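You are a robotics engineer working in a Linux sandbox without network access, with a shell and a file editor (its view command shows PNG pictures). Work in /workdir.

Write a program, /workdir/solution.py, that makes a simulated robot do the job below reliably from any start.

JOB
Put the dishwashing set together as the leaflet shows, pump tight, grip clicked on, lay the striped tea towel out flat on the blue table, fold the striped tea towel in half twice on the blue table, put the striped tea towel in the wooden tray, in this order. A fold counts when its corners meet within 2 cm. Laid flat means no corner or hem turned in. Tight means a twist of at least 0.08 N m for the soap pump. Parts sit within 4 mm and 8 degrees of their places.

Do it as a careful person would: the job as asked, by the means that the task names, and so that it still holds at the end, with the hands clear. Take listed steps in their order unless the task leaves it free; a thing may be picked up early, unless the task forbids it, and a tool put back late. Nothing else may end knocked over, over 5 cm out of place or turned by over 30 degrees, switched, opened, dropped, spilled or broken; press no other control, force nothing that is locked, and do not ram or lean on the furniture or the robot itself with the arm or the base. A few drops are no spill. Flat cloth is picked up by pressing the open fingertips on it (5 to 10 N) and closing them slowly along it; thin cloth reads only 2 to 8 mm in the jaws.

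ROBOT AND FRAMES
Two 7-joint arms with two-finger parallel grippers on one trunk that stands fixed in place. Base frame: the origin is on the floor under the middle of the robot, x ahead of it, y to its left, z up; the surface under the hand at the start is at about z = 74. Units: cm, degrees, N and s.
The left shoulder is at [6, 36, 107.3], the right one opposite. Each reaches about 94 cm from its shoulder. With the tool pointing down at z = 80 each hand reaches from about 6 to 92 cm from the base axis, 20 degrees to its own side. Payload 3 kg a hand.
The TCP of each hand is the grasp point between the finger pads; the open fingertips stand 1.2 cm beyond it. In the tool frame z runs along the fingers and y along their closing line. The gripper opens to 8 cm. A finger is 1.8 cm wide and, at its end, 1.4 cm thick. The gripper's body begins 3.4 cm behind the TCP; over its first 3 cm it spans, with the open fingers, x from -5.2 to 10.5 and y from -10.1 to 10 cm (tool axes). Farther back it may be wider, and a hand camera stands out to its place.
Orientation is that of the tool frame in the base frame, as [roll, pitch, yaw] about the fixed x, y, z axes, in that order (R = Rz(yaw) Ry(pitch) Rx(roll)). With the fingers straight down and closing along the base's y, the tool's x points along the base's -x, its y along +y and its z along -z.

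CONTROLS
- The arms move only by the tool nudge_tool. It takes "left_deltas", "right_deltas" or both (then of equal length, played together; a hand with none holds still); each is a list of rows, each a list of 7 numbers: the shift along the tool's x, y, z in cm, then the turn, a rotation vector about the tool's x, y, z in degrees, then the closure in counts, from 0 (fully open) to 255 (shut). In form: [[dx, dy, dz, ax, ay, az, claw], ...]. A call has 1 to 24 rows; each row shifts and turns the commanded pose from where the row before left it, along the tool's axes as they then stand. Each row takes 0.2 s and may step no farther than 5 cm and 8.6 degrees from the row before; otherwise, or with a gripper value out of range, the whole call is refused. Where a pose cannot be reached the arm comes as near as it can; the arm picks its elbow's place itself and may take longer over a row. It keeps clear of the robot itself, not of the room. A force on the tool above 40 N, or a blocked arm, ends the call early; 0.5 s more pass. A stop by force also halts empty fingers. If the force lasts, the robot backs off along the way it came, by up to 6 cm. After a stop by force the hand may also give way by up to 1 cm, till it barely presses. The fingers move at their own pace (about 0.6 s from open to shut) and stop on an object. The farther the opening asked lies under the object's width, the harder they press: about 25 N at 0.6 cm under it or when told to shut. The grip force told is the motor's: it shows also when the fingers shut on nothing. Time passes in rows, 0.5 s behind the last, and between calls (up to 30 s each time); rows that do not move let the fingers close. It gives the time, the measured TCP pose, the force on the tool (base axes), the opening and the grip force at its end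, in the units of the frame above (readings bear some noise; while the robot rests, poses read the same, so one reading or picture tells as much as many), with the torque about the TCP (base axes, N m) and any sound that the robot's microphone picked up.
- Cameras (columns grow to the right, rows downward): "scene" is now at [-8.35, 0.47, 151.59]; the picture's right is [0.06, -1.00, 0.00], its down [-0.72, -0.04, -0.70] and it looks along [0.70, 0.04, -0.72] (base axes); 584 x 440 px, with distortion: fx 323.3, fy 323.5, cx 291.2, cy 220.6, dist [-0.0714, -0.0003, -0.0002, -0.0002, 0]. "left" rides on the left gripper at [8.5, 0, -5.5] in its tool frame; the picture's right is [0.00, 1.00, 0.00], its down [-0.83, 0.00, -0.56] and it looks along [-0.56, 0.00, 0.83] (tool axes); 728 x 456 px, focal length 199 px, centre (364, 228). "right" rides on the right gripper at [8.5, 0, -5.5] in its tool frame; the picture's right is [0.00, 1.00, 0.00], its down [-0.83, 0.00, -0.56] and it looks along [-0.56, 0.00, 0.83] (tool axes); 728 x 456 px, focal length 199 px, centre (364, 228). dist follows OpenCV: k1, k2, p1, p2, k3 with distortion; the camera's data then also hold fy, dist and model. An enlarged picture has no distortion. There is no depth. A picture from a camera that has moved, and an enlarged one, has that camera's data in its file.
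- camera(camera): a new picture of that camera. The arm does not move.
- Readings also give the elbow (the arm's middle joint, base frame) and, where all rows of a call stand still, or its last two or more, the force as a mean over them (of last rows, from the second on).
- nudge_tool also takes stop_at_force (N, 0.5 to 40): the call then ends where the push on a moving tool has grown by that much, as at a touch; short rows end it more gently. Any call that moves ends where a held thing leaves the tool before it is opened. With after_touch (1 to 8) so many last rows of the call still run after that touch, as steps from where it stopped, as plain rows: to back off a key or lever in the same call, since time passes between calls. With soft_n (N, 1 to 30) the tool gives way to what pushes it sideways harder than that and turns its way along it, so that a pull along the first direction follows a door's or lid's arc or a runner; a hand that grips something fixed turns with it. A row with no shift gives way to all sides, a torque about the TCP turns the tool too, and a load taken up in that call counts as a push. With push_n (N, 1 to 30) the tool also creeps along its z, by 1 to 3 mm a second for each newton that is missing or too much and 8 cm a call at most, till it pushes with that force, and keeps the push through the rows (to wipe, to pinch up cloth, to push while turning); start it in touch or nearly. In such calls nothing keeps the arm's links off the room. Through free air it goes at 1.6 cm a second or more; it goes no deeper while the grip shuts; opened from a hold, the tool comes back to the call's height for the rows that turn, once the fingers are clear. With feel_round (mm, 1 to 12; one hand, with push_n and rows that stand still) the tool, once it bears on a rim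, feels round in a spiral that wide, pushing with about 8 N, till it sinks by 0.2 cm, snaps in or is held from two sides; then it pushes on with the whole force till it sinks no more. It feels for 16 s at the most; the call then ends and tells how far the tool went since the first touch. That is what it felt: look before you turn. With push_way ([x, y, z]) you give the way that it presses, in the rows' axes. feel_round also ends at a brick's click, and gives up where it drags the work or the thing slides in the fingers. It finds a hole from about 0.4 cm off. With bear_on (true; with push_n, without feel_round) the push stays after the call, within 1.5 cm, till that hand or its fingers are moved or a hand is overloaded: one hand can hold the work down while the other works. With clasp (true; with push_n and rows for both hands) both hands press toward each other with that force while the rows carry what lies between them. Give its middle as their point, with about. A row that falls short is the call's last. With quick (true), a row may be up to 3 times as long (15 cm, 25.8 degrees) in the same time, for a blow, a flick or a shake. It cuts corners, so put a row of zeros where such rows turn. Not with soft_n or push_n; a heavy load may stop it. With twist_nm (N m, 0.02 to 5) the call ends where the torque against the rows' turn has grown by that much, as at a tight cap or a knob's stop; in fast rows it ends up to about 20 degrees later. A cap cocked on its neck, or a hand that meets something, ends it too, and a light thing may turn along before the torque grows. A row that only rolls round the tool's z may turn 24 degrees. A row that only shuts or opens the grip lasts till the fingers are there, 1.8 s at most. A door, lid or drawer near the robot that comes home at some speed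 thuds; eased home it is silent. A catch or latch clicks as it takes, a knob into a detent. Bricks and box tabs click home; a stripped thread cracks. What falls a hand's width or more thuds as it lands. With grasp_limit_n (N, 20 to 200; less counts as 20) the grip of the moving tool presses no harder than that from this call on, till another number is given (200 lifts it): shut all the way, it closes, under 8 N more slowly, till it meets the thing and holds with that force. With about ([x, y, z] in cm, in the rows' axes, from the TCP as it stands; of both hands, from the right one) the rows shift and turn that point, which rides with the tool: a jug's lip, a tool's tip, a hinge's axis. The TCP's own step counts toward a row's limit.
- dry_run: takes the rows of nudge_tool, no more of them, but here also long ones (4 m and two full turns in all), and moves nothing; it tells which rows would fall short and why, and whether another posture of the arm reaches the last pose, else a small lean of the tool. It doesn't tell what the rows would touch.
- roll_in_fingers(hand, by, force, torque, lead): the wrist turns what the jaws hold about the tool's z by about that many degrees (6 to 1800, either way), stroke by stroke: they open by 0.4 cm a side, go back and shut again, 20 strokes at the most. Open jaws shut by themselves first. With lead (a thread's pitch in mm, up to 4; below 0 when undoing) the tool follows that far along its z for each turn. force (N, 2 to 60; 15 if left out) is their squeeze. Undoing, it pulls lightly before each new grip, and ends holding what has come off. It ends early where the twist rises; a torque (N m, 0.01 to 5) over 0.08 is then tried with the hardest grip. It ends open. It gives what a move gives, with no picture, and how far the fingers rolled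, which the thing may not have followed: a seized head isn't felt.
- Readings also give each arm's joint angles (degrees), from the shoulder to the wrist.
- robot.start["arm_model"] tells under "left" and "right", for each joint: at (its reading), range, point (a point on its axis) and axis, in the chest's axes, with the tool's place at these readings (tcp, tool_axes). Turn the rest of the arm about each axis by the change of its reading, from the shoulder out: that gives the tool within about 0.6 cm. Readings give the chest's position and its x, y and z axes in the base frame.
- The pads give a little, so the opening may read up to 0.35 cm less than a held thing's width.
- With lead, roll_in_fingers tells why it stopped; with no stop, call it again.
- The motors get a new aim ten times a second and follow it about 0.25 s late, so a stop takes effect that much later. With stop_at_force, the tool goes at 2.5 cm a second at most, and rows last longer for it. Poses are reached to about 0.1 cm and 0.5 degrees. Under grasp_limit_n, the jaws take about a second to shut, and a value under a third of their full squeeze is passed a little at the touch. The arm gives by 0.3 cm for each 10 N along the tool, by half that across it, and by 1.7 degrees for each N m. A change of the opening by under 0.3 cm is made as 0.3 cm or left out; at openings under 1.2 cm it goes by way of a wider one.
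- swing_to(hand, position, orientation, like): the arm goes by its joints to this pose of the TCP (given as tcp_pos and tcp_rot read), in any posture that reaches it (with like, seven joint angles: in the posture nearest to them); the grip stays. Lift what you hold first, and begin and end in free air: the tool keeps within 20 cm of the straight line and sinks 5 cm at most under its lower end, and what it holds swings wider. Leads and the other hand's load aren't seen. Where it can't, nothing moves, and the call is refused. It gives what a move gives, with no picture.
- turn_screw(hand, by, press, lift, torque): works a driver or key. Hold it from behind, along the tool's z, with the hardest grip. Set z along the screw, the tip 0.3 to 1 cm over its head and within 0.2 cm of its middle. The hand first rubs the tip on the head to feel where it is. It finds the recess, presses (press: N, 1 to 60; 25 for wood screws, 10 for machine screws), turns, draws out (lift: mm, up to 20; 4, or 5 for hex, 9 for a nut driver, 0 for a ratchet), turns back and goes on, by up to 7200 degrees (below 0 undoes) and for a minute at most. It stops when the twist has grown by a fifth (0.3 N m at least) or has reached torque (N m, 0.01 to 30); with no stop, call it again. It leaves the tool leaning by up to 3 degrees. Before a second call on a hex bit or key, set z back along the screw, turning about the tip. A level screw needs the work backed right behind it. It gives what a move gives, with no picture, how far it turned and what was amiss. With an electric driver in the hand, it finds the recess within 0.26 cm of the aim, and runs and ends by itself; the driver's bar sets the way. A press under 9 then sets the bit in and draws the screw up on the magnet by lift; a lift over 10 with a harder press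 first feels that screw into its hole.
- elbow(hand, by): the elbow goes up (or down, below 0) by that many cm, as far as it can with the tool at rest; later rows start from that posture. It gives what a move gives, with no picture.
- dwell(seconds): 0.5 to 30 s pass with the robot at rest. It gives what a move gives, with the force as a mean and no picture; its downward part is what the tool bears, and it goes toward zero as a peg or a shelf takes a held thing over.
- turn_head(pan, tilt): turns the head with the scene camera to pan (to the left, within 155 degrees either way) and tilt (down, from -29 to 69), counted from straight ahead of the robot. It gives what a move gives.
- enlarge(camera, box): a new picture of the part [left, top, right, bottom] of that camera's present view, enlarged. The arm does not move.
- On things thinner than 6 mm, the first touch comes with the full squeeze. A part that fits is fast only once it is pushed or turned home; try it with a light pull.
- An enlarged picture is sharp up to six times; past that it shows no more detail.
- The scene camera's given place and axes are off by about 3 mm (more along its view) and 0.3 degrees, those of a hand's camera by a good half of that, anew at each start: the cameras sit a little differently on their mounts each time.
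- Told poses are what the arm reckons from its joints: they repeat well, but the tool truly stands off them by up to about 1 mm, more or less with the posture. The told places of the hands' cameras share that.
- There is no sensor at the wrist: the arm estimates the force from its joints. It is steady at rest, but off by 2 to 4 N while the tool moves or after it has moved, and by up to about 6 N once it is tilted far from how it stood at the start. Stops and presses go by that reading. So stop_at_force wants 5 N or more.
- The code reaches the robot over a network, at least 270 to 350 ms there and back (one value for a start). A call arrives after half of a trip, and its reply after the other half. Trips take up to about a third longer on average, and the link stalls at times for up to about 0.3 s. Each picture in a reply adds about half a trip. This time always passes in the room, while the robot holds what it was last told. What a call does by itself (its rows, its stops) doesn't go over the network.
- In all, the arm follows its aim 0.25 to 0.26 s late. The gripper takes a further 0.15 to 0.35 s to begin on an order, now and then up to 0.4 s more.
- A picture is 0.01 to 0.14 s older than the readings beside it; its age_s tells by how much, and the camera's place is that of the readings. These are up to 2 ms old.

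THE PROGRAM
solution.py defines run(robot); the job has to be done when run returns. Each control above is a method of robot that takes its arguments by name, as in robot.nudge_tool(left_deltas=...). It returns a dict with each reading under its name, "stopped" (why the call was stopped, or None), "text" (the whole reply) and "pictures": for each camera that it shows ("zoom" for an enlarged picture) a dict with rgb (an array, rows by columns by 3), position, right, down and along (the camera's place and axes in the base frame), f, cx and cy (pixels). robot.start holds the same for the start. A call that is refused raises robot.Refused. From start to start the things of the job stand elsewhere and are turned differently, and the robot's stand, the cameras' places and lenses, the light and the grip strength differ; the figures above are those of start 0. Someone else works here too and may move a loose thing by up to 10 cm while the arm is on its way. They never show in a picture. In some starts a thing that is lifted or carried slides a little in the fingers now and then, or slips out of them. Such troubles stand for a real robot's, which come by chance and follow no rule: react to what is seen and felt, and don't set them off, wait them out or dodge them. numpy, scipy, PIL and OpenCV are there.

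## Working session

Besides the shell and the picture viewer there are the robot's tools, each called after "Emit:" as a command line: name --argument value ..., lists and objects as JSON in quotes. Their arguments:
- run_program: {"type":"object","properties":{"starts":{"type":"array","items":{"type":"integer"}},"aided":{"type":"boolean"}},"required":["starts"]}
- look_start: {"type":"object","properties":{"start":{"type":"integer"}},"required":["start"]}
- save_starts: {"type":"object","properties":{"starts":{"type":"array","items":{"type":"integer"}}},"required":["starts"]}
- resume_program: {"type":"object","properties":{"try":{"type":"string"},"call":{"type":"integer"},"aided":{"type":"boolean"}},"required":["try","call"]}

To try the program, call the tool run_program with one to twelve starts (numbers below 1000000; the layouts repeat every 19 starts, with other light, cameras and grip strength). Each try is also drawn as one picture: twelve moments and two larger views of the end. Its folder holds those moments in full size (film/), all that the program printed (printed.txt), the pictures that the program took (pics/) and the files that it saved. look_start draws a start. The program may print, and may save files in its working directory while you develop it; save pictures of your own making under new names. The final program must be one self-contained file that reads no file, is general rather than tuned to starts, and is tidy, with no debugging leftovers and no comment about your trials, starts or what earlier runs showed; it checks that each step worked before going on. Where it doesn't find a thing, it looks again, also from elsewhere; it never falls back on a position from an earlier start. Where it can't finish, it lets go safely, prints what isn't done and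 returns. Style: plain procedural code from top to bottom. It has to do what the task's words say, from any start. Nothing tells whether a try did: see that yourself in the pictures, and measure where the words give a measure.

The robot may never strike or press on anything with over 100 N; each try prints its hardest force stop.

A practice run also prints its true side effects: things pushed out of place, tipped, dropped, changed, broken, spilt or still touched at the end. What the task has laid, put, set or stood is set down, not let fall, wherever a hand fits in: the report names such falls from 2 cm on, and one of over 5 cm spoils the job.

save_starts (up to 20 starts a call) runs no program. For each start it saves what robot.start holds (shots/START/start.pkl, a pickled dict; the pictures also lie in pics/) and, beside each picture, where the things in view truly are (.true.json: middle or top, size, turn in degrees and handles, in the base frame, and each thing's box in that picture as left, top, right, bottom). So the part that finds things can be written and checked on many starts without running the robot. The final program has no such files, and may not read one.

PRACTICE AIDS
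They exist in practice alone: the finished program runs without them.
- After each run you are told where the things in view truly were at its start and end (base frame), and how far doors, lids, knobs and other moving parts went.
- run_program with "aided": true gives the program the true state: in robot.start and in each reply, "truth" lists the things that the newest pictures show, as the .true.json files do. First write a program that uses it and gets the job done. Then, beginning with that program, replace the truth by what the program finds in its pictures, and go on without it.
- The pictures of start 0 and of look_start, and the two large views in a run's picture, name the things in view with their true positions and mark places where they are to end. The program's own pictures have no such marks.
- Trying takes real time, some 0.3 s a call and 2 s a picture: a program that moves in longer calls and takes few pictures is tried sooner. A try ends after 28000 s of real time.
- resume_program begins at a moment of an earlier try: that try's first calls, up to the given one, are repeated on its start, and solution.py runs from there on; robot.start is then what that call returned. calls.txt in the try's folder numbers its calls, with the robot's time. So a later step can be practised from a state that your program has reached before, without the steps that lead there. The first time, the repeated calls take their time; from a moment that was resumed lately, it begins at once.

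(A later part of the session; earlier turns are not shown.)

```bash
cd /workdir && cat src/i_cloth.py src/j_spread.py
```

```text
# ---------------------------------------------------------------- seeing the towel

LENGTH, WIDTH = 45.0, 31.0
STRIPE_PERIOD, YELLOW_WIDTH = WIDTH / 8, 1.55
CELL = 0.2
CORNER_LIKE = 0.5

# The table from above, in cells from an origin: where the towel lies, and where it is yellow.
Chart = namedtuple("Chart", "origin cloth yellow")

# A tip of the towel's outline: how much it looks like a corner lying flat (0 to 1), the ways of its long and short
# edge, and whether its outermost stripe is yellow.
Tip = namedtuple("Tip", "place score long short yellow")


def cloth_coloured(view, pixels):
    _, red, blue = np.moveaxis(sample(view["shades"], pixels), -1, 0)
    return (red - blue > 0.19) & (np.abs(red - 0.12 + 0.2 * blue) < 0.1) & inside(view, pixels)


def chart_of(view, height=0.2):
    (front, back), (right, left) = world["table"]
    grid = floor_grid((front, back), (right, left), CELL) + [0, 0, height]
    pixels = project(view, grid)
    light, _, blue = np.moveaxis(sample(view["shades"], pixels), -1, 0)
    hidden, tray = (sample(silhouette(view, things).astype(np.float32), pixels) > 0.5
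                    for things in (bodies("tray") + view["blockers"], [(MODELS["tray"], world["things"]["tray"])]))
    cloth = cloth_coloured(view, pixels) & ~hidden
    yellow = ndimage.binary_opening(cloth & (blue < -0.72))
    cloth &= (ndimage.distance_transform_edt(~yellow) < 4.5 / CELL) & (~tray | (light > -0.4) | (blue < -0.6))
    labels, count = ndimage.label(ndimage.binary_opening(ndimage.binary_closing(cloth, iterations=2), iterations=2))
    largest = labels == 1 + np.bincount(labels[yellow], minlength=count + 2)[1:].argmax()
    cloth = ndimage.binary_fill_holes(ndimage.binary_closing(cloth) & ndimage.binary_dilation(largest, iterations=4))
    return Chart(np.array([front, right]), cloth, yellow & cloth)


def read(chart, layer, points):
    cells = np.rint((points - chart.origin) / CELL).astype(int)
    return layer[np.clip(cells[..., 0], 0, layer.shape[0] - 1), np.clip(cells[..., 1], 0, layer.shape[1] - 1)]


def cloth_points(chart):
    return chart.origin + CELL * np.argwhere(chart.cloth)


def rim_points(chart):
    contours = cv2.findContours(chart.cloth.astype(np.uint8), cv2.RETR_EXTERNAL, cv2.CHAIN_APPROX_NONE)[0]
    return chart.origin + CELL * max(contours, key=cv2.contourArea)[:, 0, ::-1]


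def patch(firsts, seconds):
    return np.stack(np.meshgrid(firsts, seconds), -1).reshape(-1, 2)


def as_corner(chart, place):
    """The corner that best matches the chart about this place."""
    places = place + patch(*[np.arange(-0.8, 0.9, 0.2)] * 2)
    axes = np.array([turn(z=angle)[:2, :2].T * [[1], [side]] for angle in range(0, 360, 5) for side in (1, -1)])
    along, off = np.arange(0.4, 4.2, 0.6), [-0.45, -1.0]
    inner = patch(along[::2], np.arange(0.35, 5.3, 0.45))

    def shown(layer, points):
        return read(chart, layer, places[:, None, None] + points @ axes)

    shape = (shown(chart.cloth, np.r_[patch(along, [0.35]), patch([0.35], along)]).mean(-1)
             * (1 - shown(chart.cloth, patch(along, off)).mean(-1)) * (1 - shown(chart.cloth, patch(off, along)).mean(-1)))
    yellow = shown(chart.yellow, inner)
    patterns = [(inner[:, 1] + lead) % STRIPE_PERIOD < YELLOW_WIDTH for lead in (YELLOW_WIDTH, 0)]
    scores = np.array([shape * (yellow[..., pattern].mean(-1) - yellow[..., ~pattern].mean(-1)) for pattern in patterns])
    colour, where, which = np.unravel_index(scores.argmax(), scores.shape)
    return Tip(places[where], scores.max(), *axes[which], bool(colour))


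def tips_of(chart):
    """The pointed places of the towel's outline, the best corners first."""
    rim = rim_points(chart)
    share = read(chart, ndimage.gaussian_filter(chart.cloth.astype(float), 1.5 / CELL), rim)
    pointed = (share == ndimage.minimum_filter1d(share, int(4 / CELL), mode="wrap")) & (share < 0.42)
    return sorted((as_corner(chart, place) for place in rim[pointed]), key=lambda tip: -tip.score)


def edge_run(chart, tip):
    """How far from the corner its long edge lies on top: so far its outermost stripe goes on unbroken."""
    steps = np.arange(1.5, LENGTH, 0.5)
    slope, bend = patch(np.arange(-0.25, 0.26, 0.02), np.arange(-0.012, 0.0121, 0.001)).T[..., None]
    points = tip.place + steps[:, None] * tip.long + (0.9 + slope * steps + bend * steps ** 2)[..., None] * tip.short
    same = read(chart, chart.yellow if tip.yellow else chart.cloth & ~chart.yellow, points)
    return 1.5 + 0.5 * np.cumprod(same[:, 1:] | same[:, :-1], axis=1).sum(1).max()


def leads_to(chart, tip, place):
    """Whether the tip is a corner whose long edge lies on top and runs to the place."""
    offset = place - tip.place
    return (tip.score > CORNER_LIKE and LENGTH - 11 < np.linalg.norm(offset) < LENGTH + 2 and unit(offset) @ tip.long > 0.85
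            and edge_run(chart, tip) > LENGTH / 2)


def oblong(chart):
    """The corners of the smallest rectangle round the towel, in turn, the first two on a side along the stripes."""
    corners = cv2.boxPoints(cv2.minAreaRect(rim_points(chart).astype(np.float32))).astype(float)
    points = cloth_points(chart)
    changes = [(read(chart, chart.yellow, points) != read(chart, chart.yellow, points + unit(corners[k + 1] - corners[k]))).mean()
               for k in (0, 1)]
    return np.roll(corners, -np.argmin(changes), axis=0)


def sides_of(corners):
    """The rectangle's size along and across the stripes."""
    return np.linalg.norm(np.diff(corners[:3], axis=0), axis=1)


def spans(chart, corners):
    """The towel's size at many places between the corners: along the first side, and across it."""
    sizes = []
    for first, second, third, fourth in (corners, np.roll(corners, -1, 0)):
        margin = 2 / np.linalg.norm(fourth - first)
        shares = np.linspace(margin, 1 - margin, 12)[:, None]
        starts, ends = first + shares * (fourth - first), second + shares * (third - second)
        steps = np.arange(-4, np.linalg.norm(second - first) + 4, 0.1)[:, None, None]
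        sizes.append(0.1 * read(chart, chart.cloth, starts + steps * unit(ends - starts)).sum(0))
    return sizes


def flat_corners(chart, tips):
    """The towel's own corners, in the order of oblong, if it lies flat with no corner or hem turned in; else None."""
    clear = [tip for tip in tips if tip.score > 0.75]
    if len(clear) < 4:
        return None
    clear = [min(clear, key=lambda tip: np.linalg.norm(tip.place - corner)) for corner in oblong(chart)]
    corners = np.array([tip.place for tip in clear])
    if sides_of(corners).min() < WIDTH / 2 or not clear[0].yellow == clear[1].yellow != clear[2].yellow == clear[3].yellow:
        return None
    lengths, widths = spans(chart, corners)
    note("flat", fmt(lengths, 1), fmt(widths, 1))
    return corners if lengths.min() > LENGTH - 1.6 and widths.min() > WIDTH - 1.4 else None


def lies_folded(chart, width):
    """Whether the towel is half as long as when flat and that wide, with its layers even."""
    corners = oblong(chart)
    lengths, widths = spans(chart, corners)
    note("folded", fmt(sides_of(corners), 1), fmt(lengths, 1), fmt(widths, 1))
    excess = sides_of(corners) - [LENGTH / 2, width]
    return excess.max() < 2.5 and np.median(lengths) > LENGTH / 2 - 2.5 and np.median(widths) > width - 2# ---------------------------------------------------------------- handling cloth

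INSET = 1.2
HALF_FINGER = 0.7
CORNER_PINCH = 5.0
TOUCHING = TABLE + 1.3
OTHER = {"left": "right", "right": "left"}
INWARD = {"left": -90.0, "right": 90.0}

# A pinch: the tool's pose and the opening as the fingertips touch, and how far the hand slides along its y while
# they close. At an edge it slides so that the inner finger stands still and the outer one draws the hem in.
Pinch = namedtuple("Pinch", "pose width slide camera_out")
holding = {}


def spot(depth, width, height=0.0):
    """The place so far behind the table's front edge, to the left of the tray's rim, and over the fingertips' touch."""
    return np.array([world["table"][0][0] + depth, world["tray rim"] + width, TOUCHING + height])


def over_tray(points, margin=0.0):
    """Which of the places lie within the tray's rim."""
    tray = world["things"]["tray"]
    return (np.abs((points - tray[:2, 3]) @ tray[:2, :2]) < np.add([14, 10.5], margin)).all(1)


def in_range(hand, pose):
    return 23 < arm_stretch(hand, pose) < 68


def leaning(hand, pose):
    """The pose, leaning from or to the shoulder as little as the arm needs to get there."""
    axis = np.cross([*unit(pose[:2, 3] - SHOULDERS[hand]), 0], [0, 0, 1])
    poses = [shift(*pose[:3, 3]) @ turn(*lean * axis) @ shift(*-pose[:3, 3]) @ pose for lean in sorted(range(-30, 72, 2), key=abs)]
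    return next((pose for pose in poses if in_range(hand, pose)), poses[-1])


def reaching(hand, position, yaw):
    """The pose with the fingers down and that yaw, as nearly as the arm can."""
    twist = wrist_turn(hand, pointing_down(position, yaw))
    return leaning(hand, pointing_down(position, yaw + np.clip(twist, -135, 135) - twist))


def hand_points(pose):
    shares = np.indices((5, 9, 4)).reshape(3, -1).T / [4, 8, 3]
    return apply(pose, np.concatenate([low + shares * np.subtract(high, low) for low, high in HAND_BOXES]))


def plan_pinch(hand, centre, closing, camera_side, width, slide=0.0, other=None, best_tilt=0.0):
    """A pinch about the centre with the fingers closing, and the hand sliding, that way; or None.

    The camera goes to its side if the wrist allows. The hand tilts as far as it has to for reach and for room.
    """
    points = obstacles() if other is None else np.r_[obstacles(), hand_points(other)]
    points = points[(points[:, 2] > TABLE + 0.8) & ~over_tray(points[:, :2])]
    sides = sorted((1, -1), key=lambda side: side * (closing[1] * camera_side[0] - closing[0] * camera_side[1]))
    for side in sides:
        for tilt in sorted(range(-18, 40, 3), key=lambda tilt: abs(tilt - best_tilt)):
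            pose = pointing_down([*centre, TOUCHING], heading(side * closing) - 90, tilt)
            pose[:2, 3] -= 1.2 * pose[:2, 2]
            stops = pose, raised(pose, 5), pose @ shift(y=side * slide)
            if (abs(wrist_turn(hand, pose)) < 142 and all(in_range(hand, stop) for stop in stops)
                    and min(clearance(stop, HAND_BOXES, points) for stop in stops) > 1
                    and clearance(pose, finger_boxes(0, width), points) > 0.2):
                return Pinch(pose, width, side * slide, side == sides[0])
    return None


def pinch_at_edge(hand, outer, inward, camera_side, width, other=None):
    """The pinch in which the outer fingertip starts at that place and draws the cloth inward; or None."""
    return plan_pinch(hand, outer + (width / 2 + HALF_FINGER) * inward, inward, camera_side, width, width / 2, other)


def pinch_at_tip(hand, chart, tip, other=None):
    """The pinch that takes the towel by this tip, with both fingertips on cloth; or None."""
    if tip.score > CORNER_LIKE:
        outer, inward, away = tip.place + INSET * (tip.long + tip.short), tip.short, -tip.long
    else:
        deep = chart.origin + CELL * np.argwhere(ndimage.binary_erosion(chart.cloth, iterations=int(1.8 / CELL)))
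        distances = np.linalg.norm(deep - tip.place, axis=1)
        outer = deep[distances.argmin()]
        inward, away = unit(deep[distances < distances.min() + 7].mean(0) - outer), SHOULDERS[hand] - outer
    return pinch_at_edge(hand, outer, inward, away, CORNER_PINCH, other)


def move_both(goals, step=4.0, **options):
    """Moves the hands together, each to its goal. Gives why they stopped early, or None."""
    count = max(len(between(hand, tool(hand), goal, step)) for hand, goal in goals.items())
    return play({hand: between(hand, tool(hand), goal, count=count) for hand, goal in goals.items()}, **options)


def press_along(shifts, widths, force):
    """Presses on the cloth while each hand moves by its shift, in the tool's axes, and the fingers go through the widths.

    Gives why that stopped early, or None.
    """
    rows = {hand + "_deltas": [[*map(float, np.divide(offset, len(widths))), 0, 0, 0, claw_for(width)] for width in widths]
            for hand, offset in shifts.items()}
    state["claw"].update(dict.fromkeys(shifts, claw_for(widths[-1])))
    return command("nudge_tool", **rows, push_n=force, grasp_limit_n=200)["stopped"]


def close_along(hand, goal, widths):
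    """Takes the hand to the goal without pressing, while the fingers go through the widths. Gives why it stopped early, or None."""
    rows = rows_for(hand, between(hand, tool(hand), goal, count=len(widths)))
    state["claw"][hand] = claw_for(widths[-1])
    rows = [[*row[:6], claw_for(width)] for row, width in zip(rows, widths)]
    return command("nudge_tool", **{hand + "_deltas": rows}, grasp_limit_n=200)["stopped"]


def press_on(poses, width, force):
    """Brings the fingertips, that far apart, down on the cloth till they press with the force."""
    for hand, pose in poses.items():
        state["claw"][hand] = claw_for(width)
        travel(hand, raised(pose, 7))
    move_both({hand: raised(pose, 2) for hand, pose in poses.items()}, step=2.0)
    move_both({hand: raised(pose, 0.2) for hand, pose in poses.items()}, step=0.6, stop_at_force=6)
    for _ in range(3):
        press_along(dict.fromkeys(poses, (0, 0, 0)), [width] * 4, force)
        if min(state["reading"][hand + "_contact_force"][2] for hand in poses) > force - 2.5:
            break
    note("pressed", *poses)


def take_hold(pinches, lift=3.0):
    """Presses the open fingertips on the cloth, closes them along it and lifts it a little.

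    A pinch that has caught too little is smoothed out and made anew.
    """
    if not all(pinches.values()):
        raise Setback("the hands cannot get at the towel")
    holding.update(pinches)
    hands, width = list(pinches), max(pinch.width for pinch in pinches.values())
    for force in (8, 10, 10):
        for hand, pinch in pinches.items():
            note("take", hand, fmt(pose_numbers(hand, pinch.pose), 1), pinch.slide, width)
        press_on({hand: pinch.pose for hand, pinch in pinches.items()}, width, force)
        if press_along({hand: (0, pinch.slide, 0) for hand, pinch in pinches.items()}, np.linspace(width, 0, 9)[1:], force):
            press_along(dict.fromkeys(pinches, (0, 0, 0)), [0] * 3, force)
        note("pinch", *pinches)
        pinches = {hand: pinch for hand, pinch in pinches.items() if opening(hand) < 0.15}
        if not pinches:
            return carry_cloth({hand: raised(tool(hand), lift) for hand in hands}, step=1.2)
        press_along({hand: (0, -0.8 * pinch.slide, 0) for hand, pinch in pinches.items()}, np.linspace(0, 0.8 * width, 6)[1:], 5)
        move_both({hand: raised(tool(hand), 4) for hand in pinches})
    raise Setback("the fingers got no good hold of the towel")


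def carry_cloth(goals, step=4.0, **options):
    stopped = move_both(goals, step, **options)
    if any(opening(hand) < 0.1 for hand in goals) or (stopped and not options):
        raise Setback(f"the towel slipped or was held fast: {stopped}")


def yaw_of(hand):
    return pose_numbers(hand, tool(hand))[3]


def lifted(hand, height):
    return reaching(hand, tool(hand)[:3, 3] + [0, 0, height], yaw_of(hand))


def release(*hands, wipe=(0, 0)):
    """Opens the fingers, moves them on by the wipe so that what they held falls that way, and lifts the hands."""
    for hand in hands:
        del holding[hand]
        state["claw"][hand] = claw_for(max(opening(hand), 3.5))
    play({hand: [tool(hand)] * 3 for hand in hands})
    if np.any(wipe):
        move_both({hand: shift(*wipe) @ tool(hand) for hand in hands}, step=1.0)
    move_both({hand: raised(tool(hand), 4) for hand in hands}, step=2.0)
    move_both({hand: lifted(hand, 8) for hand in hands})


def stand_back(hand):
    """Parks the hand, and untwists its arm."""
    pose = PARKED[hand]
    if np.linalg.norm(tool(hand)[:3, 3] - pose[:3, 3]) > 2:
        move(hand, lifted(hand, max(100 - tool(hand)[2, 3], 0)), pose)
    if abs(state["reading"][hand + "_joint angles"][2]) > 15:
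        command("swing_to", hand=hand, position=pose[:3, 3].tolist(), like=UNTWISTED,
                orientation=Rotation.from_matrix(pose[:3, :3]).as_euler("xyz", degrees=True).tolist())


def see_towel(hand="left", height=0.2):
    """Looks down on the towel with that hand: the left over the towel's place, the right over the tray; then elsewhere."""
    places = [("left", spot(17, 24)), ("right", spot(20, -11)), ("left", spot(17, 55)), ("right", spot(38, 10))]
    for hand, (x, y, _) in sorted(places, key=lambda place: place is not places[hand == "right"]):
        if hand in holding:
            continue
        if OTHER[hand] not in holding:
            stand_back(OTHER[hand])
        travel(hand, overhead(hand, x, y, 34))
        view = look(hand, [x, y, TABLE], 25)
        view["blockers"] += [(dict(solids=[box(*zip(*corners)) for corners in HAND_BOXES + finger_boxes(0, 1)]), tool(OTHER[hand]))]
        chart = chart_of(view, height)
        if chart.cloth.sum() * CELL ** 2 > 80:
            tips = tips_of(chart)
            note("chart", view, chart, tips)
            return chart, tips
    raise Setback("the towel was not seen")


# ---------------------------------------------------------------- laying the towel out

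LEFT = LENGTH + 2.5
HANGING = WIDTH - INSET - HALF_FINGER - CORNER_PINCH


def string_out():
    """Lets the towel hang from the right hand, then draws it along the table, so that its lowest corner trails."""
    carry_cloth({"right": lifted("right", 28)})
    for width, height in ((38, 54), (38, 50), (16, 30), (-12, 8)):
        carry_cloth({"right": reaching("right", spot(16, width, height), 60)}, step=3.0)


def side_by_side(depth, height, span):
    """The poses in which the hands hold the towel up along the table, the left one over its left edge."""
    poses = {}
    for hand, width in (("left", LEFT - INSET), ("right", LEFT - INSET - span)):
        yaw = INWARD[hand] if holding[hand].camera_out else -INWARD[hand]
        poses[hand] = reaching(hand, spot(depth, width, height), yaw)
    return poses


def stretch():
    """Lifts the towel by both pinches and draws it taut. Gives the span between the hands."""
    span = max(np.linalg.norm(tool("left")[:2, 3] - tool("right")[:2, 3]) - 4, 24)
    carry_cloth({hand: lifted(hand, 8) for hand in holding})
    carry_cloth(side_by_side(16, 38, span))
    carry_cloth(side_by_side(16, 38, np.hypot(LENGTH, WIDTH)), stop_at_force=6)
    span = np.linalg.norm(tool("left")[:3, 3] - tool("right")[:3, 3]) - 0.7
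    note("span", span)
    carry_cloth(side_by_side(16, 38, span))
    return span


def lay_down(span, end):
    """Lays the hanging towel down by drawing it across the table, till the hands are at that depth."""
    way = np.sign(end - 16)
    carry_cloth(side_by_side(16 - 14 * way, HANGING + 2, span))
    carry_cloth(side_by_side(16 + 11 * way, 4.5, span), step=2.5)
    carry_cloth(side_by_side(end, 4 + 0.7 * way, span), step=1.5)


def spread(span):
    """Lays the towel, held by a long edge, out flat.

    The held hem would end up tucked under. So it is let go past the table's front edge, where it falls open,
    and the towel is then drawn back under the fingertips.
    """
    lay_down(span, -0.5)
    release("left", "right")
    ends = {hand: plan_pinch(hand, spot(30, LEFT - width)[:2], np.array([0, 1]), np.array([-1, 0]), 6)
            for hand, width in (("left", 7), ("right", LENGTH - 7))}
    if not all(ends.values()):
        raise Setback("the hands have no room to draw the towel back")
    press_on({hand: shift(x=-12) @ end.pose for hand, end in ends.items()}, 6, 6)
    press_along({hand: 12 * end.pose[0, :3] for hand, end in ends.items()}, [6] * 15, 6)
    move_both({hand: raised(tool(hand), 8) for hand in ends}, step=2.0)


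def take_first(hand, chart, tips):
    """Pinches the first of the tips that the hand can get at. Gives that tip."""
    other = tool(OTHER[hand]) if OTHER[hand] in holding else None
    for tip in tips:
        pinch = pinch_at_tip(hand, chart, tip, other)
        if pinch:
            note("tip", fmt(tip.place, 1), "%.2f" % tip.score)
            if other is None:
                stand_back(OTHER[hand])
            take_hold({hand: pinch})
            return tip
    raise Setback(f"the {hand} hand cannot get at the towel")


def lay_by_edge(chart, tips):
    """If a long edge lies open from corner to corner, lays the towel anew by it. Gives whether one did."""
    edges = [(left, right) for left in tips for right in tips if left.place[1] > right.place[1] + 20 and left.yellow == right.yellow
             and leads_to(chart, left, right.place) and leads_to(chart, right, left.place)]
    for left, right in sorted(edges, key=lambda edge: -edge[0].score - edge[1].score):
        pinches = {"left": pinch_at_tip("left", chart, left), "right": pinch_at_tip("right", chart, right)}
        if all(pinches.values()):
            take_hold(pinches)
            spread(stretch())
            return True
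    return False


def open_out(chart, tips):
    """Takes a corner, finds the other end of its long edge, and lays the towel out by both."""
    first = take_first("right", chart, sorted(tips, key=lambda tip: -tip.score - 0.004 * tip.place[1]))
    single = first.score > 0.7 and opening("right") < 0.36
    string_out()
    way = -np.sign(np.linalg.det([first.long, first.short]))
    for attempt in range(3 if single else 0):
        chart, tips = see_towel()
        held = tool("right")[:2, 3]
        ends = sorted((tip for tip in tips if np.linalg.norm(tip.place - held) > 24),
                      key=lambda tip: -np.linalg.norm(tip.place - held) - 8 * tip.score - 50 * leads_to(chart, tip, held))
        take_first("left", chart, ends)
        span = stretch()
        if LENGTH - 6 < span < LENGTH - 0.5:
            return spread(span)
        lay_down(span, 16 + 12 * way * (-1) ** attempt)
        release("left")
    release("right")
```

```bash
cd /workdir && cat src/f_look.py dev/aid.py dev/towel.py dev/x.py
```

```text
# ---------------------------------------------------------------- looking

PARTS = ["stand", "pink pad", "blue pad", "bottle", "cake", "brush head", "brush grip", "insert", "cup", "pump"]
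PARKED = {"left": pointing_down([30, 62, 112]), "right": pointing_down([30, -58, 112])}
UNTWISTED = [-45, -40, 0, 148, 0, 72, -45]
FOUND, CONFIRMED = 0.3, 0.21
HAND_SHOWS_FROM_ROW = 386
lenses = {}


def learn_lenses():
    """Notes each camera's lens, and how it sits on its carrier."""
    for camera, picture in state["reading"]["pictures"].items():
        frame = shift(*picture["position"])
        frame[:3, :3] = np.transpose([picture["right"], picture["down"], picture["along"]])
        lenses[camera] = dict(mount=frame if camera == "scene" else inverse(tool(camera)) @ frame, error=np.zeros(3),
                              f=picture["f"], cx=picture["cx"], cy=picture["cy"], size=picture["rgb"].shape[1::-1])


def look(camera, centre=None, radius=None):
    """An enlarged view of a ball round the centre; without one, of all that the camera sees."""
    lens = lenses[camera]
    carrier = np.eye(4) if camera == "scene" else tool(camera)
    size = np.array(lens["size"])
    room = size if camera == "scene" else size * [1, HAND_SHOWS_FROM_ROW / size[1]]
    middle, half = room / 2, size / 2 * room[1] / size[1]
    if centre is not None:
        x, y, depth = apply(inverse(carrier @ lens["mount"]), centre)
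        depth = max(depth, 2.0)
        half = size / size[1] * np.clip(lens["f"] * radius * np.linalg.norm([x, y, depth]) / depth ** 2, size[1] / 12, half[1])
        middle = np.clip([lens["cx"] + lens["f"] * x / depth, lens["cy"] + lens["f"] * y / depth], half, room - half)
    picture = state["robot"].enlarge(camera=camera, box=[int(edge) for edge in np.r_[middle - half, middle + half]])
    blockers = [] if camera == "scene" else [(hand_model(opening(camera)), carrier)]
    view = as_view(picture["pictures"]["zoom"], blockers, lens.get("table_blueness"))
    lens.setdefault("table_blueness", view["table_blueness"])
    view.update(axes=carrier[:3, :3], position=view["position"] + carrier[:3, :3] @ lens["error"])
    return view


def middle_of(name, frame=None):
    points = MODELS[name]["points"]
    return apply(world["things"][name] if frame is None else frame, (points.min(0) + points.max(0)) / 2)


def radius_of(name):
    return np.linalg.norm(np.ptp(MODELS[name]["points"], axis=0)) / 2


def bodies(*but):
    return [(MODELS[name], frame) for name, frame in world["things"].items() if name not in but]


def set_place(name, frame):
    """Notes a thing's place. What sits in the organizer goes with it."""
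    for part in world["seated"] if name == "organizer" else []:
        world["things"][part] = frame @ inverse(world["things"][name]) @ world["things"][part]
    world["things"][name] = frame


def park(*hands):
    for hand in hands:
        here = tool(hand)
        move(hand, raised(here, max(100 - here[2, 3], 0)), PARKED[hand])


def overhead(hand, x, y, height=30.0):
    """A pose from which the hand's camera looks straight down on the place, or as nearly as the arm reaches."""
    offset = np.array([x + 7, y]) - SHOULDERS[hand]
    return pointing_down([*SHOULDERS[hand] + unit(offset) * min(np.linalg.norm(offset), 70), TABLE + height], tilt=17)


def look_down(hand, x, y, height=30.0, load=(), but=()):
    travel(hand, overhead(hand, x, y, height), load, but)
    return look(hand, [x, y, TABLE], 0.72 * (height + 8))


def find(views, name, area, rests=None, least=FOUND):
    """Searches the area for the thing and notes where it is. Gives whether it was found."""
    (front, back), (right, left) = world["table"]
    area = np.clip(area[0], front + 1, back), np.clip(area[1], right, left - 1)
    matches = [search(views, name, rests or RESTS[name], area, bodies(name))]
    if name == "pump" and "stand" in world["things"]:
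        hanging = world["things"]["stand"] @ shift(z=8.5)
        matches += [judge(views, name, hanging @ turn(z=yaw), table_ways(FULL_TURN), bodies(name)) for yaw in FULL_TURN]
    score, frame = max(matches, key=lambda match: match[0])
    note("find", name, score, frame)
    found = score > least and middle_of(name, frame)[0] > front
    if found:
        set_place(name, frame)
    return found


def around(point, reach):
    return (point[0] - reach, point[0] + reach), (point[1] - reach, point[1] + reach)


def look_for(name, load=(), but=()):
    """Finds a thing that is not where it was, and may have fallen over: first round there, then all over the table."""
    (front, _), (_, left) = world["table"]
    places = [(front + depth, left - width) for width in (15, 40, 65) for depth in (12, 30)]
    if name in world["things"]:
        x, y, _ = middle_of(name)
        places = [(x, y), (x + 5, y - 8), (x - 3, y + 8)] + sorted(places, key=lambda place: np.hypot(place[0] - x, place[1] - y))
    rests = RESTS[name] + [(FALLEN_OVER[name], FULL_TURN)] if name in FALLEN_OVER else None
    for place in places:
        if find([look_down("left", *place, 26, load, but)], name, around(place, 20), rests):
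            return
    raise Setback(f"the {name} was not found")


def calibrate():
    """Sees the organizer from several sides, which tells where it is and how far the left camera sits off its mount."""
    equations, seen, views = [np.c_[np.zeros((3, 2)), np.eye(3) / 20]], [np.zeros(3)], []
    for yaw, offset in ((-75, 2), (0, -6), (0, 3), (75, 2)):
        centre = middle_of("organizer")
        travel("left", pointing_down(centre + [0, 0, 16], yaw) @ shift(x=offset))
        views.append(look("left", centre, 12.5))
        sight = unit(centre - views[-1]["position"])
        ways = table_ways(range(0, 360, 6)) + [[*0.5 * sight, 0, 0, 0]]
        score, frame = max((judge(views[-1:], "organizer", world["things"]["organizer"], ways, bodies("organizer"),
                                  (spread, 0.6, 0.3, 0.1)) for spread in (1.0, 1.5, 2.0)), key=lambda match: match[0])
        if score < FOUND:
            return False
        weights = np.eye(3) - 0.6 * np.outer(sight, sight)
        equations.append(weights @ np.c_[np.eye(3)[:, :2], -views[-1]["axes"]])
        seen.append(weights @ (apply(frame, [0, 0, 3]) - [0, 0, TABLE + 3]))
    solution, misfit = np.linalg.lstsq(np.concatenate(equations), np.concatenate(seen), rcond=None)[:2]
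    note("calibrate", solution, misfit)
    if misfit[0] > 0.05:
        return False
    lenses["left"]["error"] += solution[2:]
    for view in views:
        view["position"] += view["axes"] @ solution[2:]
    frame[:3, 3] = *solution[:2], TABLE
    world["things"]["organizer"] = fit(views, MODELS["organizer"], frame, ways[:3], bodies("organizer"), (0.3, 0.1))[0]
    world["things"]["leaflet"] = fit(views, MODELS["leaflet"], world["things"]["leaflet"], ways[:3], bodies("leaflet"), (2, 1, 0.3))[0]
    return True


def survey():
    """Finds the table and everything on it."""
    learn_lenses()
    play({hand: between(hand, tool(hand), PARKED[hand], count=24) for hand in PARKED})
    scene = look("scene")
    world["table"] = (front, back), (right, left) = table_area(scene)
    world["things"]["leaflet"] = find_leaflet(scene, world["table"])
    find([scene], "tray", world["table"])
    world["tray rim"] = world["things"]["tray"][1, 3] + 11
    views = [look_down("left", front + 19, left - width) for width in (22, 58)]
    world["towel"] = towel_heap(views[1])
    area = (front, front + 44), (left - 88, left)
    found = find(views, "organizer", area)
    for attempt in range(4):
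        if attempt or not found:
            look_for("organizer")
        if calibrate():
            break
    else:
        raise Setback("the organizer could not be measured")
    for view in views:
        view["position"] += view["axes"] @ lenses["left"]["error"]
    for name in [name for name in PARTS if not find(views, name, area)]:
        look_for(name)


NAMES={'stoneware organizer':'organizer','drain insert':'insert','amber soap bottle':'bottle','brush cup':'cup','dish soap cake':'cake','pot brush head':'brush head','pot brush grip':'brush grip','pump stand':'stand'}
def tr(name): return [t for t in state['reading']['truth'] if t['name']==name]
def brief(t): return (t['centre'],t['yaw'],t['tilt'])
def show(tag,h='left'):
    r=state['reading']; n=pose_numbers(h,tool(h))
    print(tag,'t',r['t'],np.round(n,2).tolist(),'F',r[h+'_contact_force'],'T',r[h+'_ft_torque'],'w',r[h+'_grip_width'],r[h+'_gripper_force'],r['stopped'] or '',[l for l in r['text'].split('\n') if 'sound' in l or 'heard' in l or 'felt' in l] or '')
def joints(h='left'): return state['reading'][h+'_joint angles']
def zoom_box(c,P,rad,W,H):
    u,v=project(c,P); z=(np.array(P)-c['position'])@c['along']
    hh=min(max(c['f']*rad/z,H/12),H/2); hw=hh*W/H
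    u=np.clip(u,hw,W-hw); v=np.clip(v,hh,H-hh)
    return [int(b) for b in (u-hw,v-hh,u+hw,v+hh)]
def zoom_hand(h,P,rad):
    T=tool(h); R=T[:3,:3]
    c=dict(position=apply(T,[8.5,0,-5.5]),right=R@[0,1,0],down=R@[-.827,0,-.562],along=R@[-.562,0,.827],f=198.9,cx=364,cy=228)
    return state['robot'].enlarge(camera=h,box=zoom_box(c,P,rad,728,456))['pictures']['zoom']
def zoom_scene(P,rad):
    c={k:np.array(v) for k,v in state['scene'].items() if k in('position','right','down','along','f','cx','cy')}
    return state['robot'].enlarge(camera='scene',box=zoom_box(c,P,rad,584,440))['pictures']['zoom']
def aided_world():
    W=world['things']; W.clear(); pads=[]
    for t in state['reading']['truth']:
        if t['name'] in NAMES: W[NAMES[t['name']]]=shift(*t['centre'][:2],t['foot_top_z'][0])@turn(z=t['yaw'])
        if t['name']=='scouring pad': pads.append(shift(*t['centre'][:2],t['foot_top_z'][0])@turn(z=t['yaw']))
        if t['name']=='leaflet':
            F=shift(*t['centre'][:2],74)@turn(z=t['yaw'])
            world['fixed']=apply(F,[[a,-9.65+s*.4,s] for a in np.arange(-21,21.1,1.) for s in np.arange(0,26.6,1.)])
        if t['name']=='striped tea towel':
            c=np.array(t['corners'])[:,:2]; m=c.mean(0)
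            world['towel']=np.array([[*(m+(a+(b-a)*s-m)*k),74+h] for a,b in zip(c,np.roll(c,1,0)) for s in np.linspace(0,1,12) for k,h in ((1,1),(1,3),(.7,5),(.3,7))])
    if len(pads)==2: W['pink pad'],W['blue pad']=pads
    for t in tr('soap pump'): state['pump']=t
def begin(robot):
    state['robot']=robot; state['reading']=robot.start
    if 'scene' in robot.start.get('pictures',{}): state['scene']=robot.start['pictures']['scene']
    for h in ('left','right'):
        state['claw'][h]=claw_for(opening(h)) if robot.start[h+'_gripper_force']<5 else 255
TRUE={v:k for k,v in NAMES.items()}; TRUE.update({'pink pad':'scouring pad','blue pad':'scouring pad','pump':'soap pump','tray':'wooden tray'})
VERB={'find':0,'recheck':0,'plan':0,'grip':0,'above':0}
def truth_of(name,frame):
    c=middle_of(name,frame); T=[t for t in state['reading'].get('truth',[]) if t['name']==TRUE.get(name) and 'centre' in t]
    return (min(T,key=lambda t:np.linalg.norm(c-t['centre'])),c) if T else (None,c)
def err(name,frame):
    if frame is None: return 'none'
    t,c=truth_of(name,frame)
    if t is None: return '@'+fmt(c)
    e=c-t['centre']; s='e'+fmt(e@tool('left')[:3,:3])
    if name in('organizer','insert','pink pad','blue pad'): s+=' y%.1f'%wrap(heading(frame[:,0])-t['yaw'],360 if name=='organizer' else 180)
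    if t['tilt']>1 : s+=' tilt%d/%d'%(t['tilt'],np.degrees(np.arccos(np.clip(frame[2,2],-1,1))))
    return s
def fmt(a,n=2): return '['+' '.join('%.*f'%(n,x) for x in np.ravel(a))+']'
LOG=open('log.txt','w')
def say(*a):
    LOG.write('%6.1f '%state['reading']['t']+' '.join(str(x) for x in a)+'\n'); LOG.flush()
def sounds():
    r=state['reading']; return {k:v for k,v in r.items() if 'sound' in k or 'heard' in k or 'felt' in k or 'feel' in k} or ''
def note(kind,*a):
    r=state['reading']
    if kind in('find','recheck','target'): say(kind,a[0],'%.2f'%a[1],err(a[0],a[2]))
    elif kind=='way':
        if a[0]<0.3 or a[1]: say(kind,'%.1f'%a[0],a[1])
    elif kind=='calibrate': say(kind,fmt(a[0][2:]),fmt(a[1],3))
    elif kind=='plan': say(kind,a[0],'%.2f'%a[1],*[fmt(pose_numbers('left',p),0) for p in a[2:]])
    elif kind=='verify': say(kind,a[0],'%.2f'%a[1],err(a[0],a[2]),'off',fmt(a[3]),'lean %.2f %.0f'%a[4:])
    elif kind=='grip': say(kind,a[0],opening('left'),r['left_gripper_force'],'q',fmt(joints(),0))
    elif kind=='held':
        name,kept,score,d=a; H=tool('left'); say(kind,name,'w',opening('left'),'kin',err(name,H@state['held']),'%.2f %.2f slide %.2f'%(kept,score,d))
    elif kind in('above','lowered','seated','feel'):
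        t,_=truth_of(a[0],world['things'][a[0]] if kind=='seated' else tool('left')@state['held']); o=tr('stoneware organizer'); rel=''
        if t and o: rel=fmt(apply(inverse(shift(*o[0]['centre'][:2],74)@turn(z=o[0]['yaw'])),t['centre']))+' yaw %d tilt %d'%(t['yaw']-o[0]['yaw'],t['tilt'])
        say(kind,a[0],*['%.2f'%x for x in a[1:]],rel,'F',r['left_contact_force'],(r['stopped'] or '')[:50])
    else: say(kind,*a)
_command=command
def command(name,**k):
    r=_command(name,**k)
    extra=[l for l in r.get('text','').split('\n') if any(w in l for w in('sound','heard','click','thud','crack','left the','short'))]
    if extra or (r.get('stopped') and 'stop_at_force' not in k): say('   !',name,(r.get('stopped') or '')[:130],[e[:150] for e in extra if not e.startswith('stopped')])
    return r
import time
def tow():
    t=tr('striped tea towel')
    return (' '.join(fmt(c,1) for c in t[0]['own_corners'])+' open %s top %s D %.2f'%(t[0]['lies_open'],t[0]['top_z'],max(np.linalg.norm(np.subtract(a,b)) for a in t[0]['own_corners'] for b in t[0]['own_corners']))) if t else ''
NCH=[0]
def drawchart(view,ch,tips,half=(22,34),s=8):
    P=cloth_points(ch); c=(P.min(0)+P.max(0))/2
    G=floor_grid((c[0]-half[0],c[0]+half[0]),(c[1]-half[1],c[1]+half[1]),1/s)[::-1,::-1][:2*half[0]*s,:2*half[1]*s]+[0,0,.2]
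    im=sample(view['rgb'][:,:,::-1].copy(),project(view,G),cv2.BORDER_CONSTANT)
    px=lambda p:(int((c[1]-p[1]+half[1])*s),int((c[0]-p[0]+half[0])*s))
    for p in rim_points(ch)[::2]: cv2.circle(im,px(p),0,(255,0,0),-1)
    for t in tips:
        if t.score<.25: cv2.circle(im,px(t.place),3,(120,0,120),-1); continue
        col=(0,0,255) if t.score>CORNER_LIKE else (120,0,120)
        cv2.line(im,px(t.place),px(t.place+4*t.long),col,2); cv2.line(im,px(t.place),px(t.place+2*t.short),col,1)
        cv2.putText(im,'%d%s'%(100*t.score,'WY'[t.yellow]),px(t.place),0,.55,(0,0,0),2,cv2.LINE_AA)
    for t in tr('striped tea towel'):
        for k,q in enumerate(t['own_corners']): cv2.putText(im,str(k),(px(q)[0]-5,px(q)[1]+5),0,.55,(0,255,0),2)
    cv2.putText(im,'#%d t%d'%(NCH[0],state['reading']['t']),(3,16),0,.55,(255,255,255),1)
    cv2.imwrite('chart%02d.jpg'%NCH[0],im); NCH[0]+=1
_note=note
def note(kind,*a):
    if kind=='chart':
        say('chart #%d'%NCH[0],'area %.2f'%(a[1].cloth.sum()*CELL**2/LENGTH/WIDTH),tow()); drawchart(*a[:3])
    elif kind=='pressed': say(kind,*['%s z%.2f F%.1f'%(h[0],tool(h)[2,3],state['reading'][h+'_contact_force'][2]) for h in a])
    elif kind=='pinch': say(kind,*[opening(h) for h in a],tow())
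    elif kind=='layers': say(kind,*a,tow())
    elif kind=='ridge':
        say(kind,a[0],opening('left'),opening('right'),'z%.2f'%tool('left')[2,3],tow()); v=look('left',apply(tool('left'),[1.5,0,0.3]),5)
        cv2.imwrite('snap%03d.jpg'%NS[0],cv2.resize(v['rgb'][:,:,::-1],(480,300),interpolation=cv2.INTER_AREA)); NS[0]+=1
    elif kind=='span': say(kind,'%.1f'%a[0],state['reading']['left_contact_force'],state['reading']['right_contact_force'],tow())
    else: _note(kind,*a)
def true_world(T):
    t=[t.get('centre') or t['top'] for t in T if t['name'] in('tray','wooden tray')][0]; W=world['things']; W.clear()
    world['table']=(t[0]-20.1,t[0]+39.9),(t[1]-23,t[1]+97); W['tray']=shift(t[0],t[1],74); world['tray rim']=t[1]+11
    for t in T:
        if t['name']=='leaflet': W['leaflet']=shift(*t['centre'][:2],74)@turn(z=t['yaw']+90)@shift(x=-9.65)
        if t['name']=='pump stand': W['stand']=shift(*t['centre'][:2],74)@turn(z=t['yaw'])
def fresh_lenses():
    P={c:state['robot'].camera(camera=c) for c in('scene','left','right')}
    state['reading']=dict(state['reading'],pictures={c:P[c]['pictures'][c] for c in P}); learn_lenses()
    return [t for c in P for t in P[c]['truth']]
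def clear_table():
    """dev only: throws the parts off to the left"""
    play({hand: between(hand, tool(hand), PARKED[hand], count=24) for hand in PARKED})
    T=state['robot'].camera(camera='scene')['truth']; true_world(T); ty=world['things']['tray'][1,3]; f=world['table'][0][0]
    L=[t for t in T if t['name'] in TRUE.values() and t['name'] not in('wooden tray','pump stand') and (t['centre'][1]-ty<68 or 'organ' in t['name'])]
    for t in sorted(L,key=lambda t:-t['centre'][2]):
        c=np.array(t['centre']); yaw=t['yaw']; z=max(2*c[2]-74-1.8,75.5)
        if 'organ' in t['name']: c[:2]+=2.1*turn(z=yaw)[:2,0]; yaw+=90; z=76.6
        if 'pad' in t['name']: z=78
        if 'pump' in t['name']: z=76
        yaw=wrap(yaw+45,180)-45
        state['claw']['left']=claw_for(4 if 'organ' in t['name'] else 7.5)
        move('left',reaching('left',np.r_[c[:2],96],yaw),reaching('left',np.r_[c[:2],z],yaw)); set_fingers('left',0)
        move('left',reaching('left',np.r_[c[:2],96],yaw),reaching('left',np.array([max(f-8,22),ty+112,96]),-20)); set_fingers('left',8)
def clear_parts():
    """dev only: throws the loose parts off to the left and pretends they are seated"""
    ty=world['things']['tray'][1,3]; f=world['table'][0][0]
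    park('left'); T=state['robot'].camera(camera='scene')['truth']
    for n in SEATS:
        t=truth_of(n,world['things'][n])[0] if 0 else None
    L=[t for t in T if t['name'] in TRUE.values() and t['name'] not in('wooden tray','pump stand','stoneware organizer') and t['centre'][1]-ty<70]
    for t in sorted(L,key=lambda t:-t['centre'][2]):
        c=np.array(t['centre']); yaw=t['yaw']; z=max(2*c[2]-74-1.8,75.5)
        if 'pad' in t['name']: z=78
        if 'pump' in t['name']: z=76
        yaw=wrap(yaw+45,180)-45
        state['claw']['left']=claw_for(7.5)
        try:
            move('left',reaching('left',np.r_[c[:2],96],yaw),reaching('left',np.r_[c[:2],z],yaw)); set_fingers('left',0)
            move('left',reaching('left',np.r_[c[:2],96],yaw),reaching('left',np.array([max(f-8,22),ty+112,96]),-20)); set_fingers('left',8)
        except Setback as e: say('clear',e)
    for n in SEATS: world['things'][n]=seat_of(n)
NS=[0]
def snap(tag=''):
    c=np.mean([tool(h)[:3,3] for h in holding],axis=0) if holding else spot(17,22)
    c[2]=74+(c[2]-74)*.45
    v=look('scene',c,26 if len(holding)!=1 else 22); im=cv2.resize(v['rgb'][:,:,::-1],(400,300),interpolation=cv2.INTER_AREA)
    cv2.putText(im,'s%d t%d %s'%(NS[0],state['reading']['t'],tag),(3,16),0,.55,(0,0,255),2); cv2.imwrite('snap%03d.jpg'%NS[0],im); NS[0]+=1
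_carry=carry_cloth
import sys
def carry_cloth(goals,step=4.0,**o):
    if state['reading']['t']>LIMIT[0]: raise TimeoutError
    _carry(goals,step,**o); who=sys._getframe(1).f_code.co_name
    miss=[np.linalg.norm(tool(h)[:3,3]-g[:3,3]) for h,g in goals.items()]
    if max(miss)>1 and not o: say('  miss',who,fmt(miss,1))
    if who in SNAP and step<=2.0 or (who=="lay_down" and "lay_down" in SNAP and step==2.5): snap(who); say("  at",*[fmt(tool(h)[:3,3],1) for h in goals],tow(),'q',*[fmt(joints(h)[:3],0) for h in goals])
_release=release
def release(*h,**k):
    _release(*h,**k); say('released',h,k,tow())
LIMIT=[1e9]
SNAP=[]
_see=see_towel
def see_towel(*a,**k):
    if state['reading']['t']>LIMIT[0]: raise TimeoutError
    return _see(*a,**k)
import traceback
def setup(robot,error):
    begin(robot); true_world(fresh_lenses()); lenses['left']['error']=np.array(error)
    say('table',world['table'],'leaflet',fmt(world['things']['leaflet'][:2,3],1) if 'leaflet' in world['things'] else None,tow())
def own(): return np.array(tr('striped tea towel')[0]['own_corners'])[:,:2]
def st(tag,*hands):
    r=state['reading']; say(tag,*['%s z%.2f F%s w%.2f'%(h[0],tool(h)[2,3],fmt(r[h+'_contact_force'],1),opening(h)) for h in hands],tow())
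def shot(tag='',c=None,r=30):
    if c is None: c=np.r_[own().mean(0),75]
    v=look('scene',c,r); im=cv2.resize(v['rgb'][:,:,::-1],(400,300),interpolation=cv2.INTER_AREA)
    cv2.putText(im,'s%d t%d %s'%(NS[0],state['reading']['t'],tag),(3,16),0,.55,(0,0,255),2); cv2.imwrite('snap%03d.jpg'%NS[0],im); NS[0]+=1
def touch(poses,width,force,n=6):
    for h,p in poses.items(): state['claw'][h]=claw_for(width)
    for h,p in poses.items():
        if np.linalg.norm(tool(h)[:3,3]-raised(p,6)[:3,3])>1: travel(h,raised(p,6))
    move_both({h:raised(p,0.8) for h,p in poses.items()},step=1.5)
    command('nudge_tool',**{h+'_deltas':[[0,0,0,0,0,0,state['claw'][h]]]*n for h in poses},push_n=force); st('pressed',*poses)
def drag(points,way,force=5,width=6):
    poses={h:plan_pinch(h,np.array(p,float),np.array([0,1.]),np.array([-1.,0])).pose for h,p in points.items()}
    touch(poses,width,force); n=int(np.linalg.norm(way)/0.8)+1
    command('nudge_tool',**{h+'_deltas':[[*map(float,poses[h][:3,:3].T@np.r_[way,0]/n),0,0,0,state['claw'][h]]]*n for h in poses},push_n=force); st('dragged',*poses)
    move_both({h:raised(tool(h),6) for h in poses},step=2); st('up',*poses)
def shut(slides,width,force,n):
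    command('nudge_tool',**{h+'_deltas':[[0,float(s/n),0,0,0,0,claw_for(w)] for w in np.linspace(width,0,n+1)[1:]] for h,s in slides.items()},push_n=force,grasp_limit_n=200)
    for h in slides: state['claw'][h]=255
    st('shut',*slides)
def go(goals,step=2.5):
    s=move_both(goals,step); st('go'+(' STOP '+s[:40] if s else ''),*goals)
def wipe_off(hands,way,width=4,length=6):
    for h in hands: state['claw'][h]=claw_for(width)
    go({h:shift(*(np.array(way)*length),0)@tool(h) for h in hands},1.0)
    go({h:raised(tool(h),8) for h in hands})
def step(f,*a):
    try: f(*a)
    except Exception: say('ERR',traceback.format_exc()[-700:])
def fold1(width=8):
    c=own(); right=c[c[:,1]<c[:,1].mean()].mean(0); left=c[c[:,1]>c[:,1].mean()].mean(0); e=unit(left-right); n=np.array([e[1],-e[0]])
    P={'left':plan_pinch('left',left-1.5*e,n,e).pose,'right':plan_pinch('right',right+1.5*e,n,-e).pose}
    touch(P,width,7); shut({h:0 for h in P},width,7,10); shot('shut')
    mid=(left+right)/2; end=np.array([world['table'][0][0]+22,mid[1]])
    at=lambda back,h:{k:shift(*(end-back*n-mid),h)@p for k,p in P.items()}
    go({h:raised(p,16) for h,p in P.items()}); shot('up')
    go(at(19,15)); go(at(4,2.5),2); shot('low'); go(at(0,1.0),1.5)
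    wipe_off(P,n); shot('fold1'); see_towel(); say(tr('striped tea towel'))
def fold2(width=8):
    c=np.array(tr('striped tea towel')[0]['corners'])[:,:2]; mid=c.mean(0); o=own()
    e=unit(o[o[:,1]>mid[1]].mean(0)-o[o[:,1]<mid[1]].mean(0)); mid+=e*((o.mean(0)-mid)@e)
    stand_back('left'); p=plan_pinch('right',mid,e,np.array([-1.,0])).pose
    touch({'right':p},width,7); shut({'right':0},width,7,10); shot('shut',r=20)
    go({'right':raised(p,12)}); shot('half',np.r_[mid,82],20)
    go({'right':raised(p,24)}); shot('up',np.r_[mid,86],18)
    at=lambda back,h:{'right':shift(*(-e*(12-back)),h)@p}
    go(at(27,22)); go(at(4,2.5),2); shot('low',np.r_[mid,76],18); go(at(0,1.3),1.5)
    wipe_off(['right'],-e); shot('fold2',np.r_[mid,75],18); see_towel(); say(tr('striped tea towel'))
```

```bash
cd /workdir; nproc; free -g; cat lg.sh ex.sh ch.sh
```

```text
2
               total        used        free      shared  buff/cache   available
Mem:               3           0           3           0           0           3
Swap:              0           0           0
#!/bin/bash
# lg.sh run pattern [starts]
r=$1; p=$2; shift 2
for d in runs/${r}_start*; do s=${d##*start}; if [ $# -gt 0 ] && [[ ! " $* " =~ " $s " ]]; then continue; fi; echo "== $s"; grep -E "$p" $d/log.txt | sed 's/-0\.00/0/g; s/0\.00\b/0/g; s/  */ /g' | cut -c1-${W:-170}; done
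#!/bin/bash
# ex.sh RUN... : results + close-ups of ridge experiments
cd /workdir; for r in "$@"; do grep -E "ridge [12]|RESULT|Error|ERR" runs/${r}_start18/log.txt | cut -c1-190; done; rm -f v.png
python - "$@" <<'P'
import sys,glob; from tools import *
F=[f for r in sys.argv[1:] for f in sorted(glob.glob(f'runs/{r}_start18/pics/*zoom.png'))[:3]]
sheet([cv2.imread(f)[130:400,100:628] for f in F],'v.png',3,.8)
P
#!/bin/bash
# ch.sh RUN START [first last] [cols scale]: sheet of chart pictures
rm -f v.png; python - "$@" <<'P'
import sys,glob; from tools import *
a=sys.argv[1:]; F=[f for s in a[1].split(',') for f in sorted(glob.glob(f'runs/{a[0]}_start{s}/chart*.jpg'))[int(a[2]) if len(a)>2 else 0:int(a[3]) if len(a)>3 else 99]]
sheet(F,'v.png',int(a[4]) if len(a)>4 else 4,float(a[5]) if len(a)>5 else .65)
P
```

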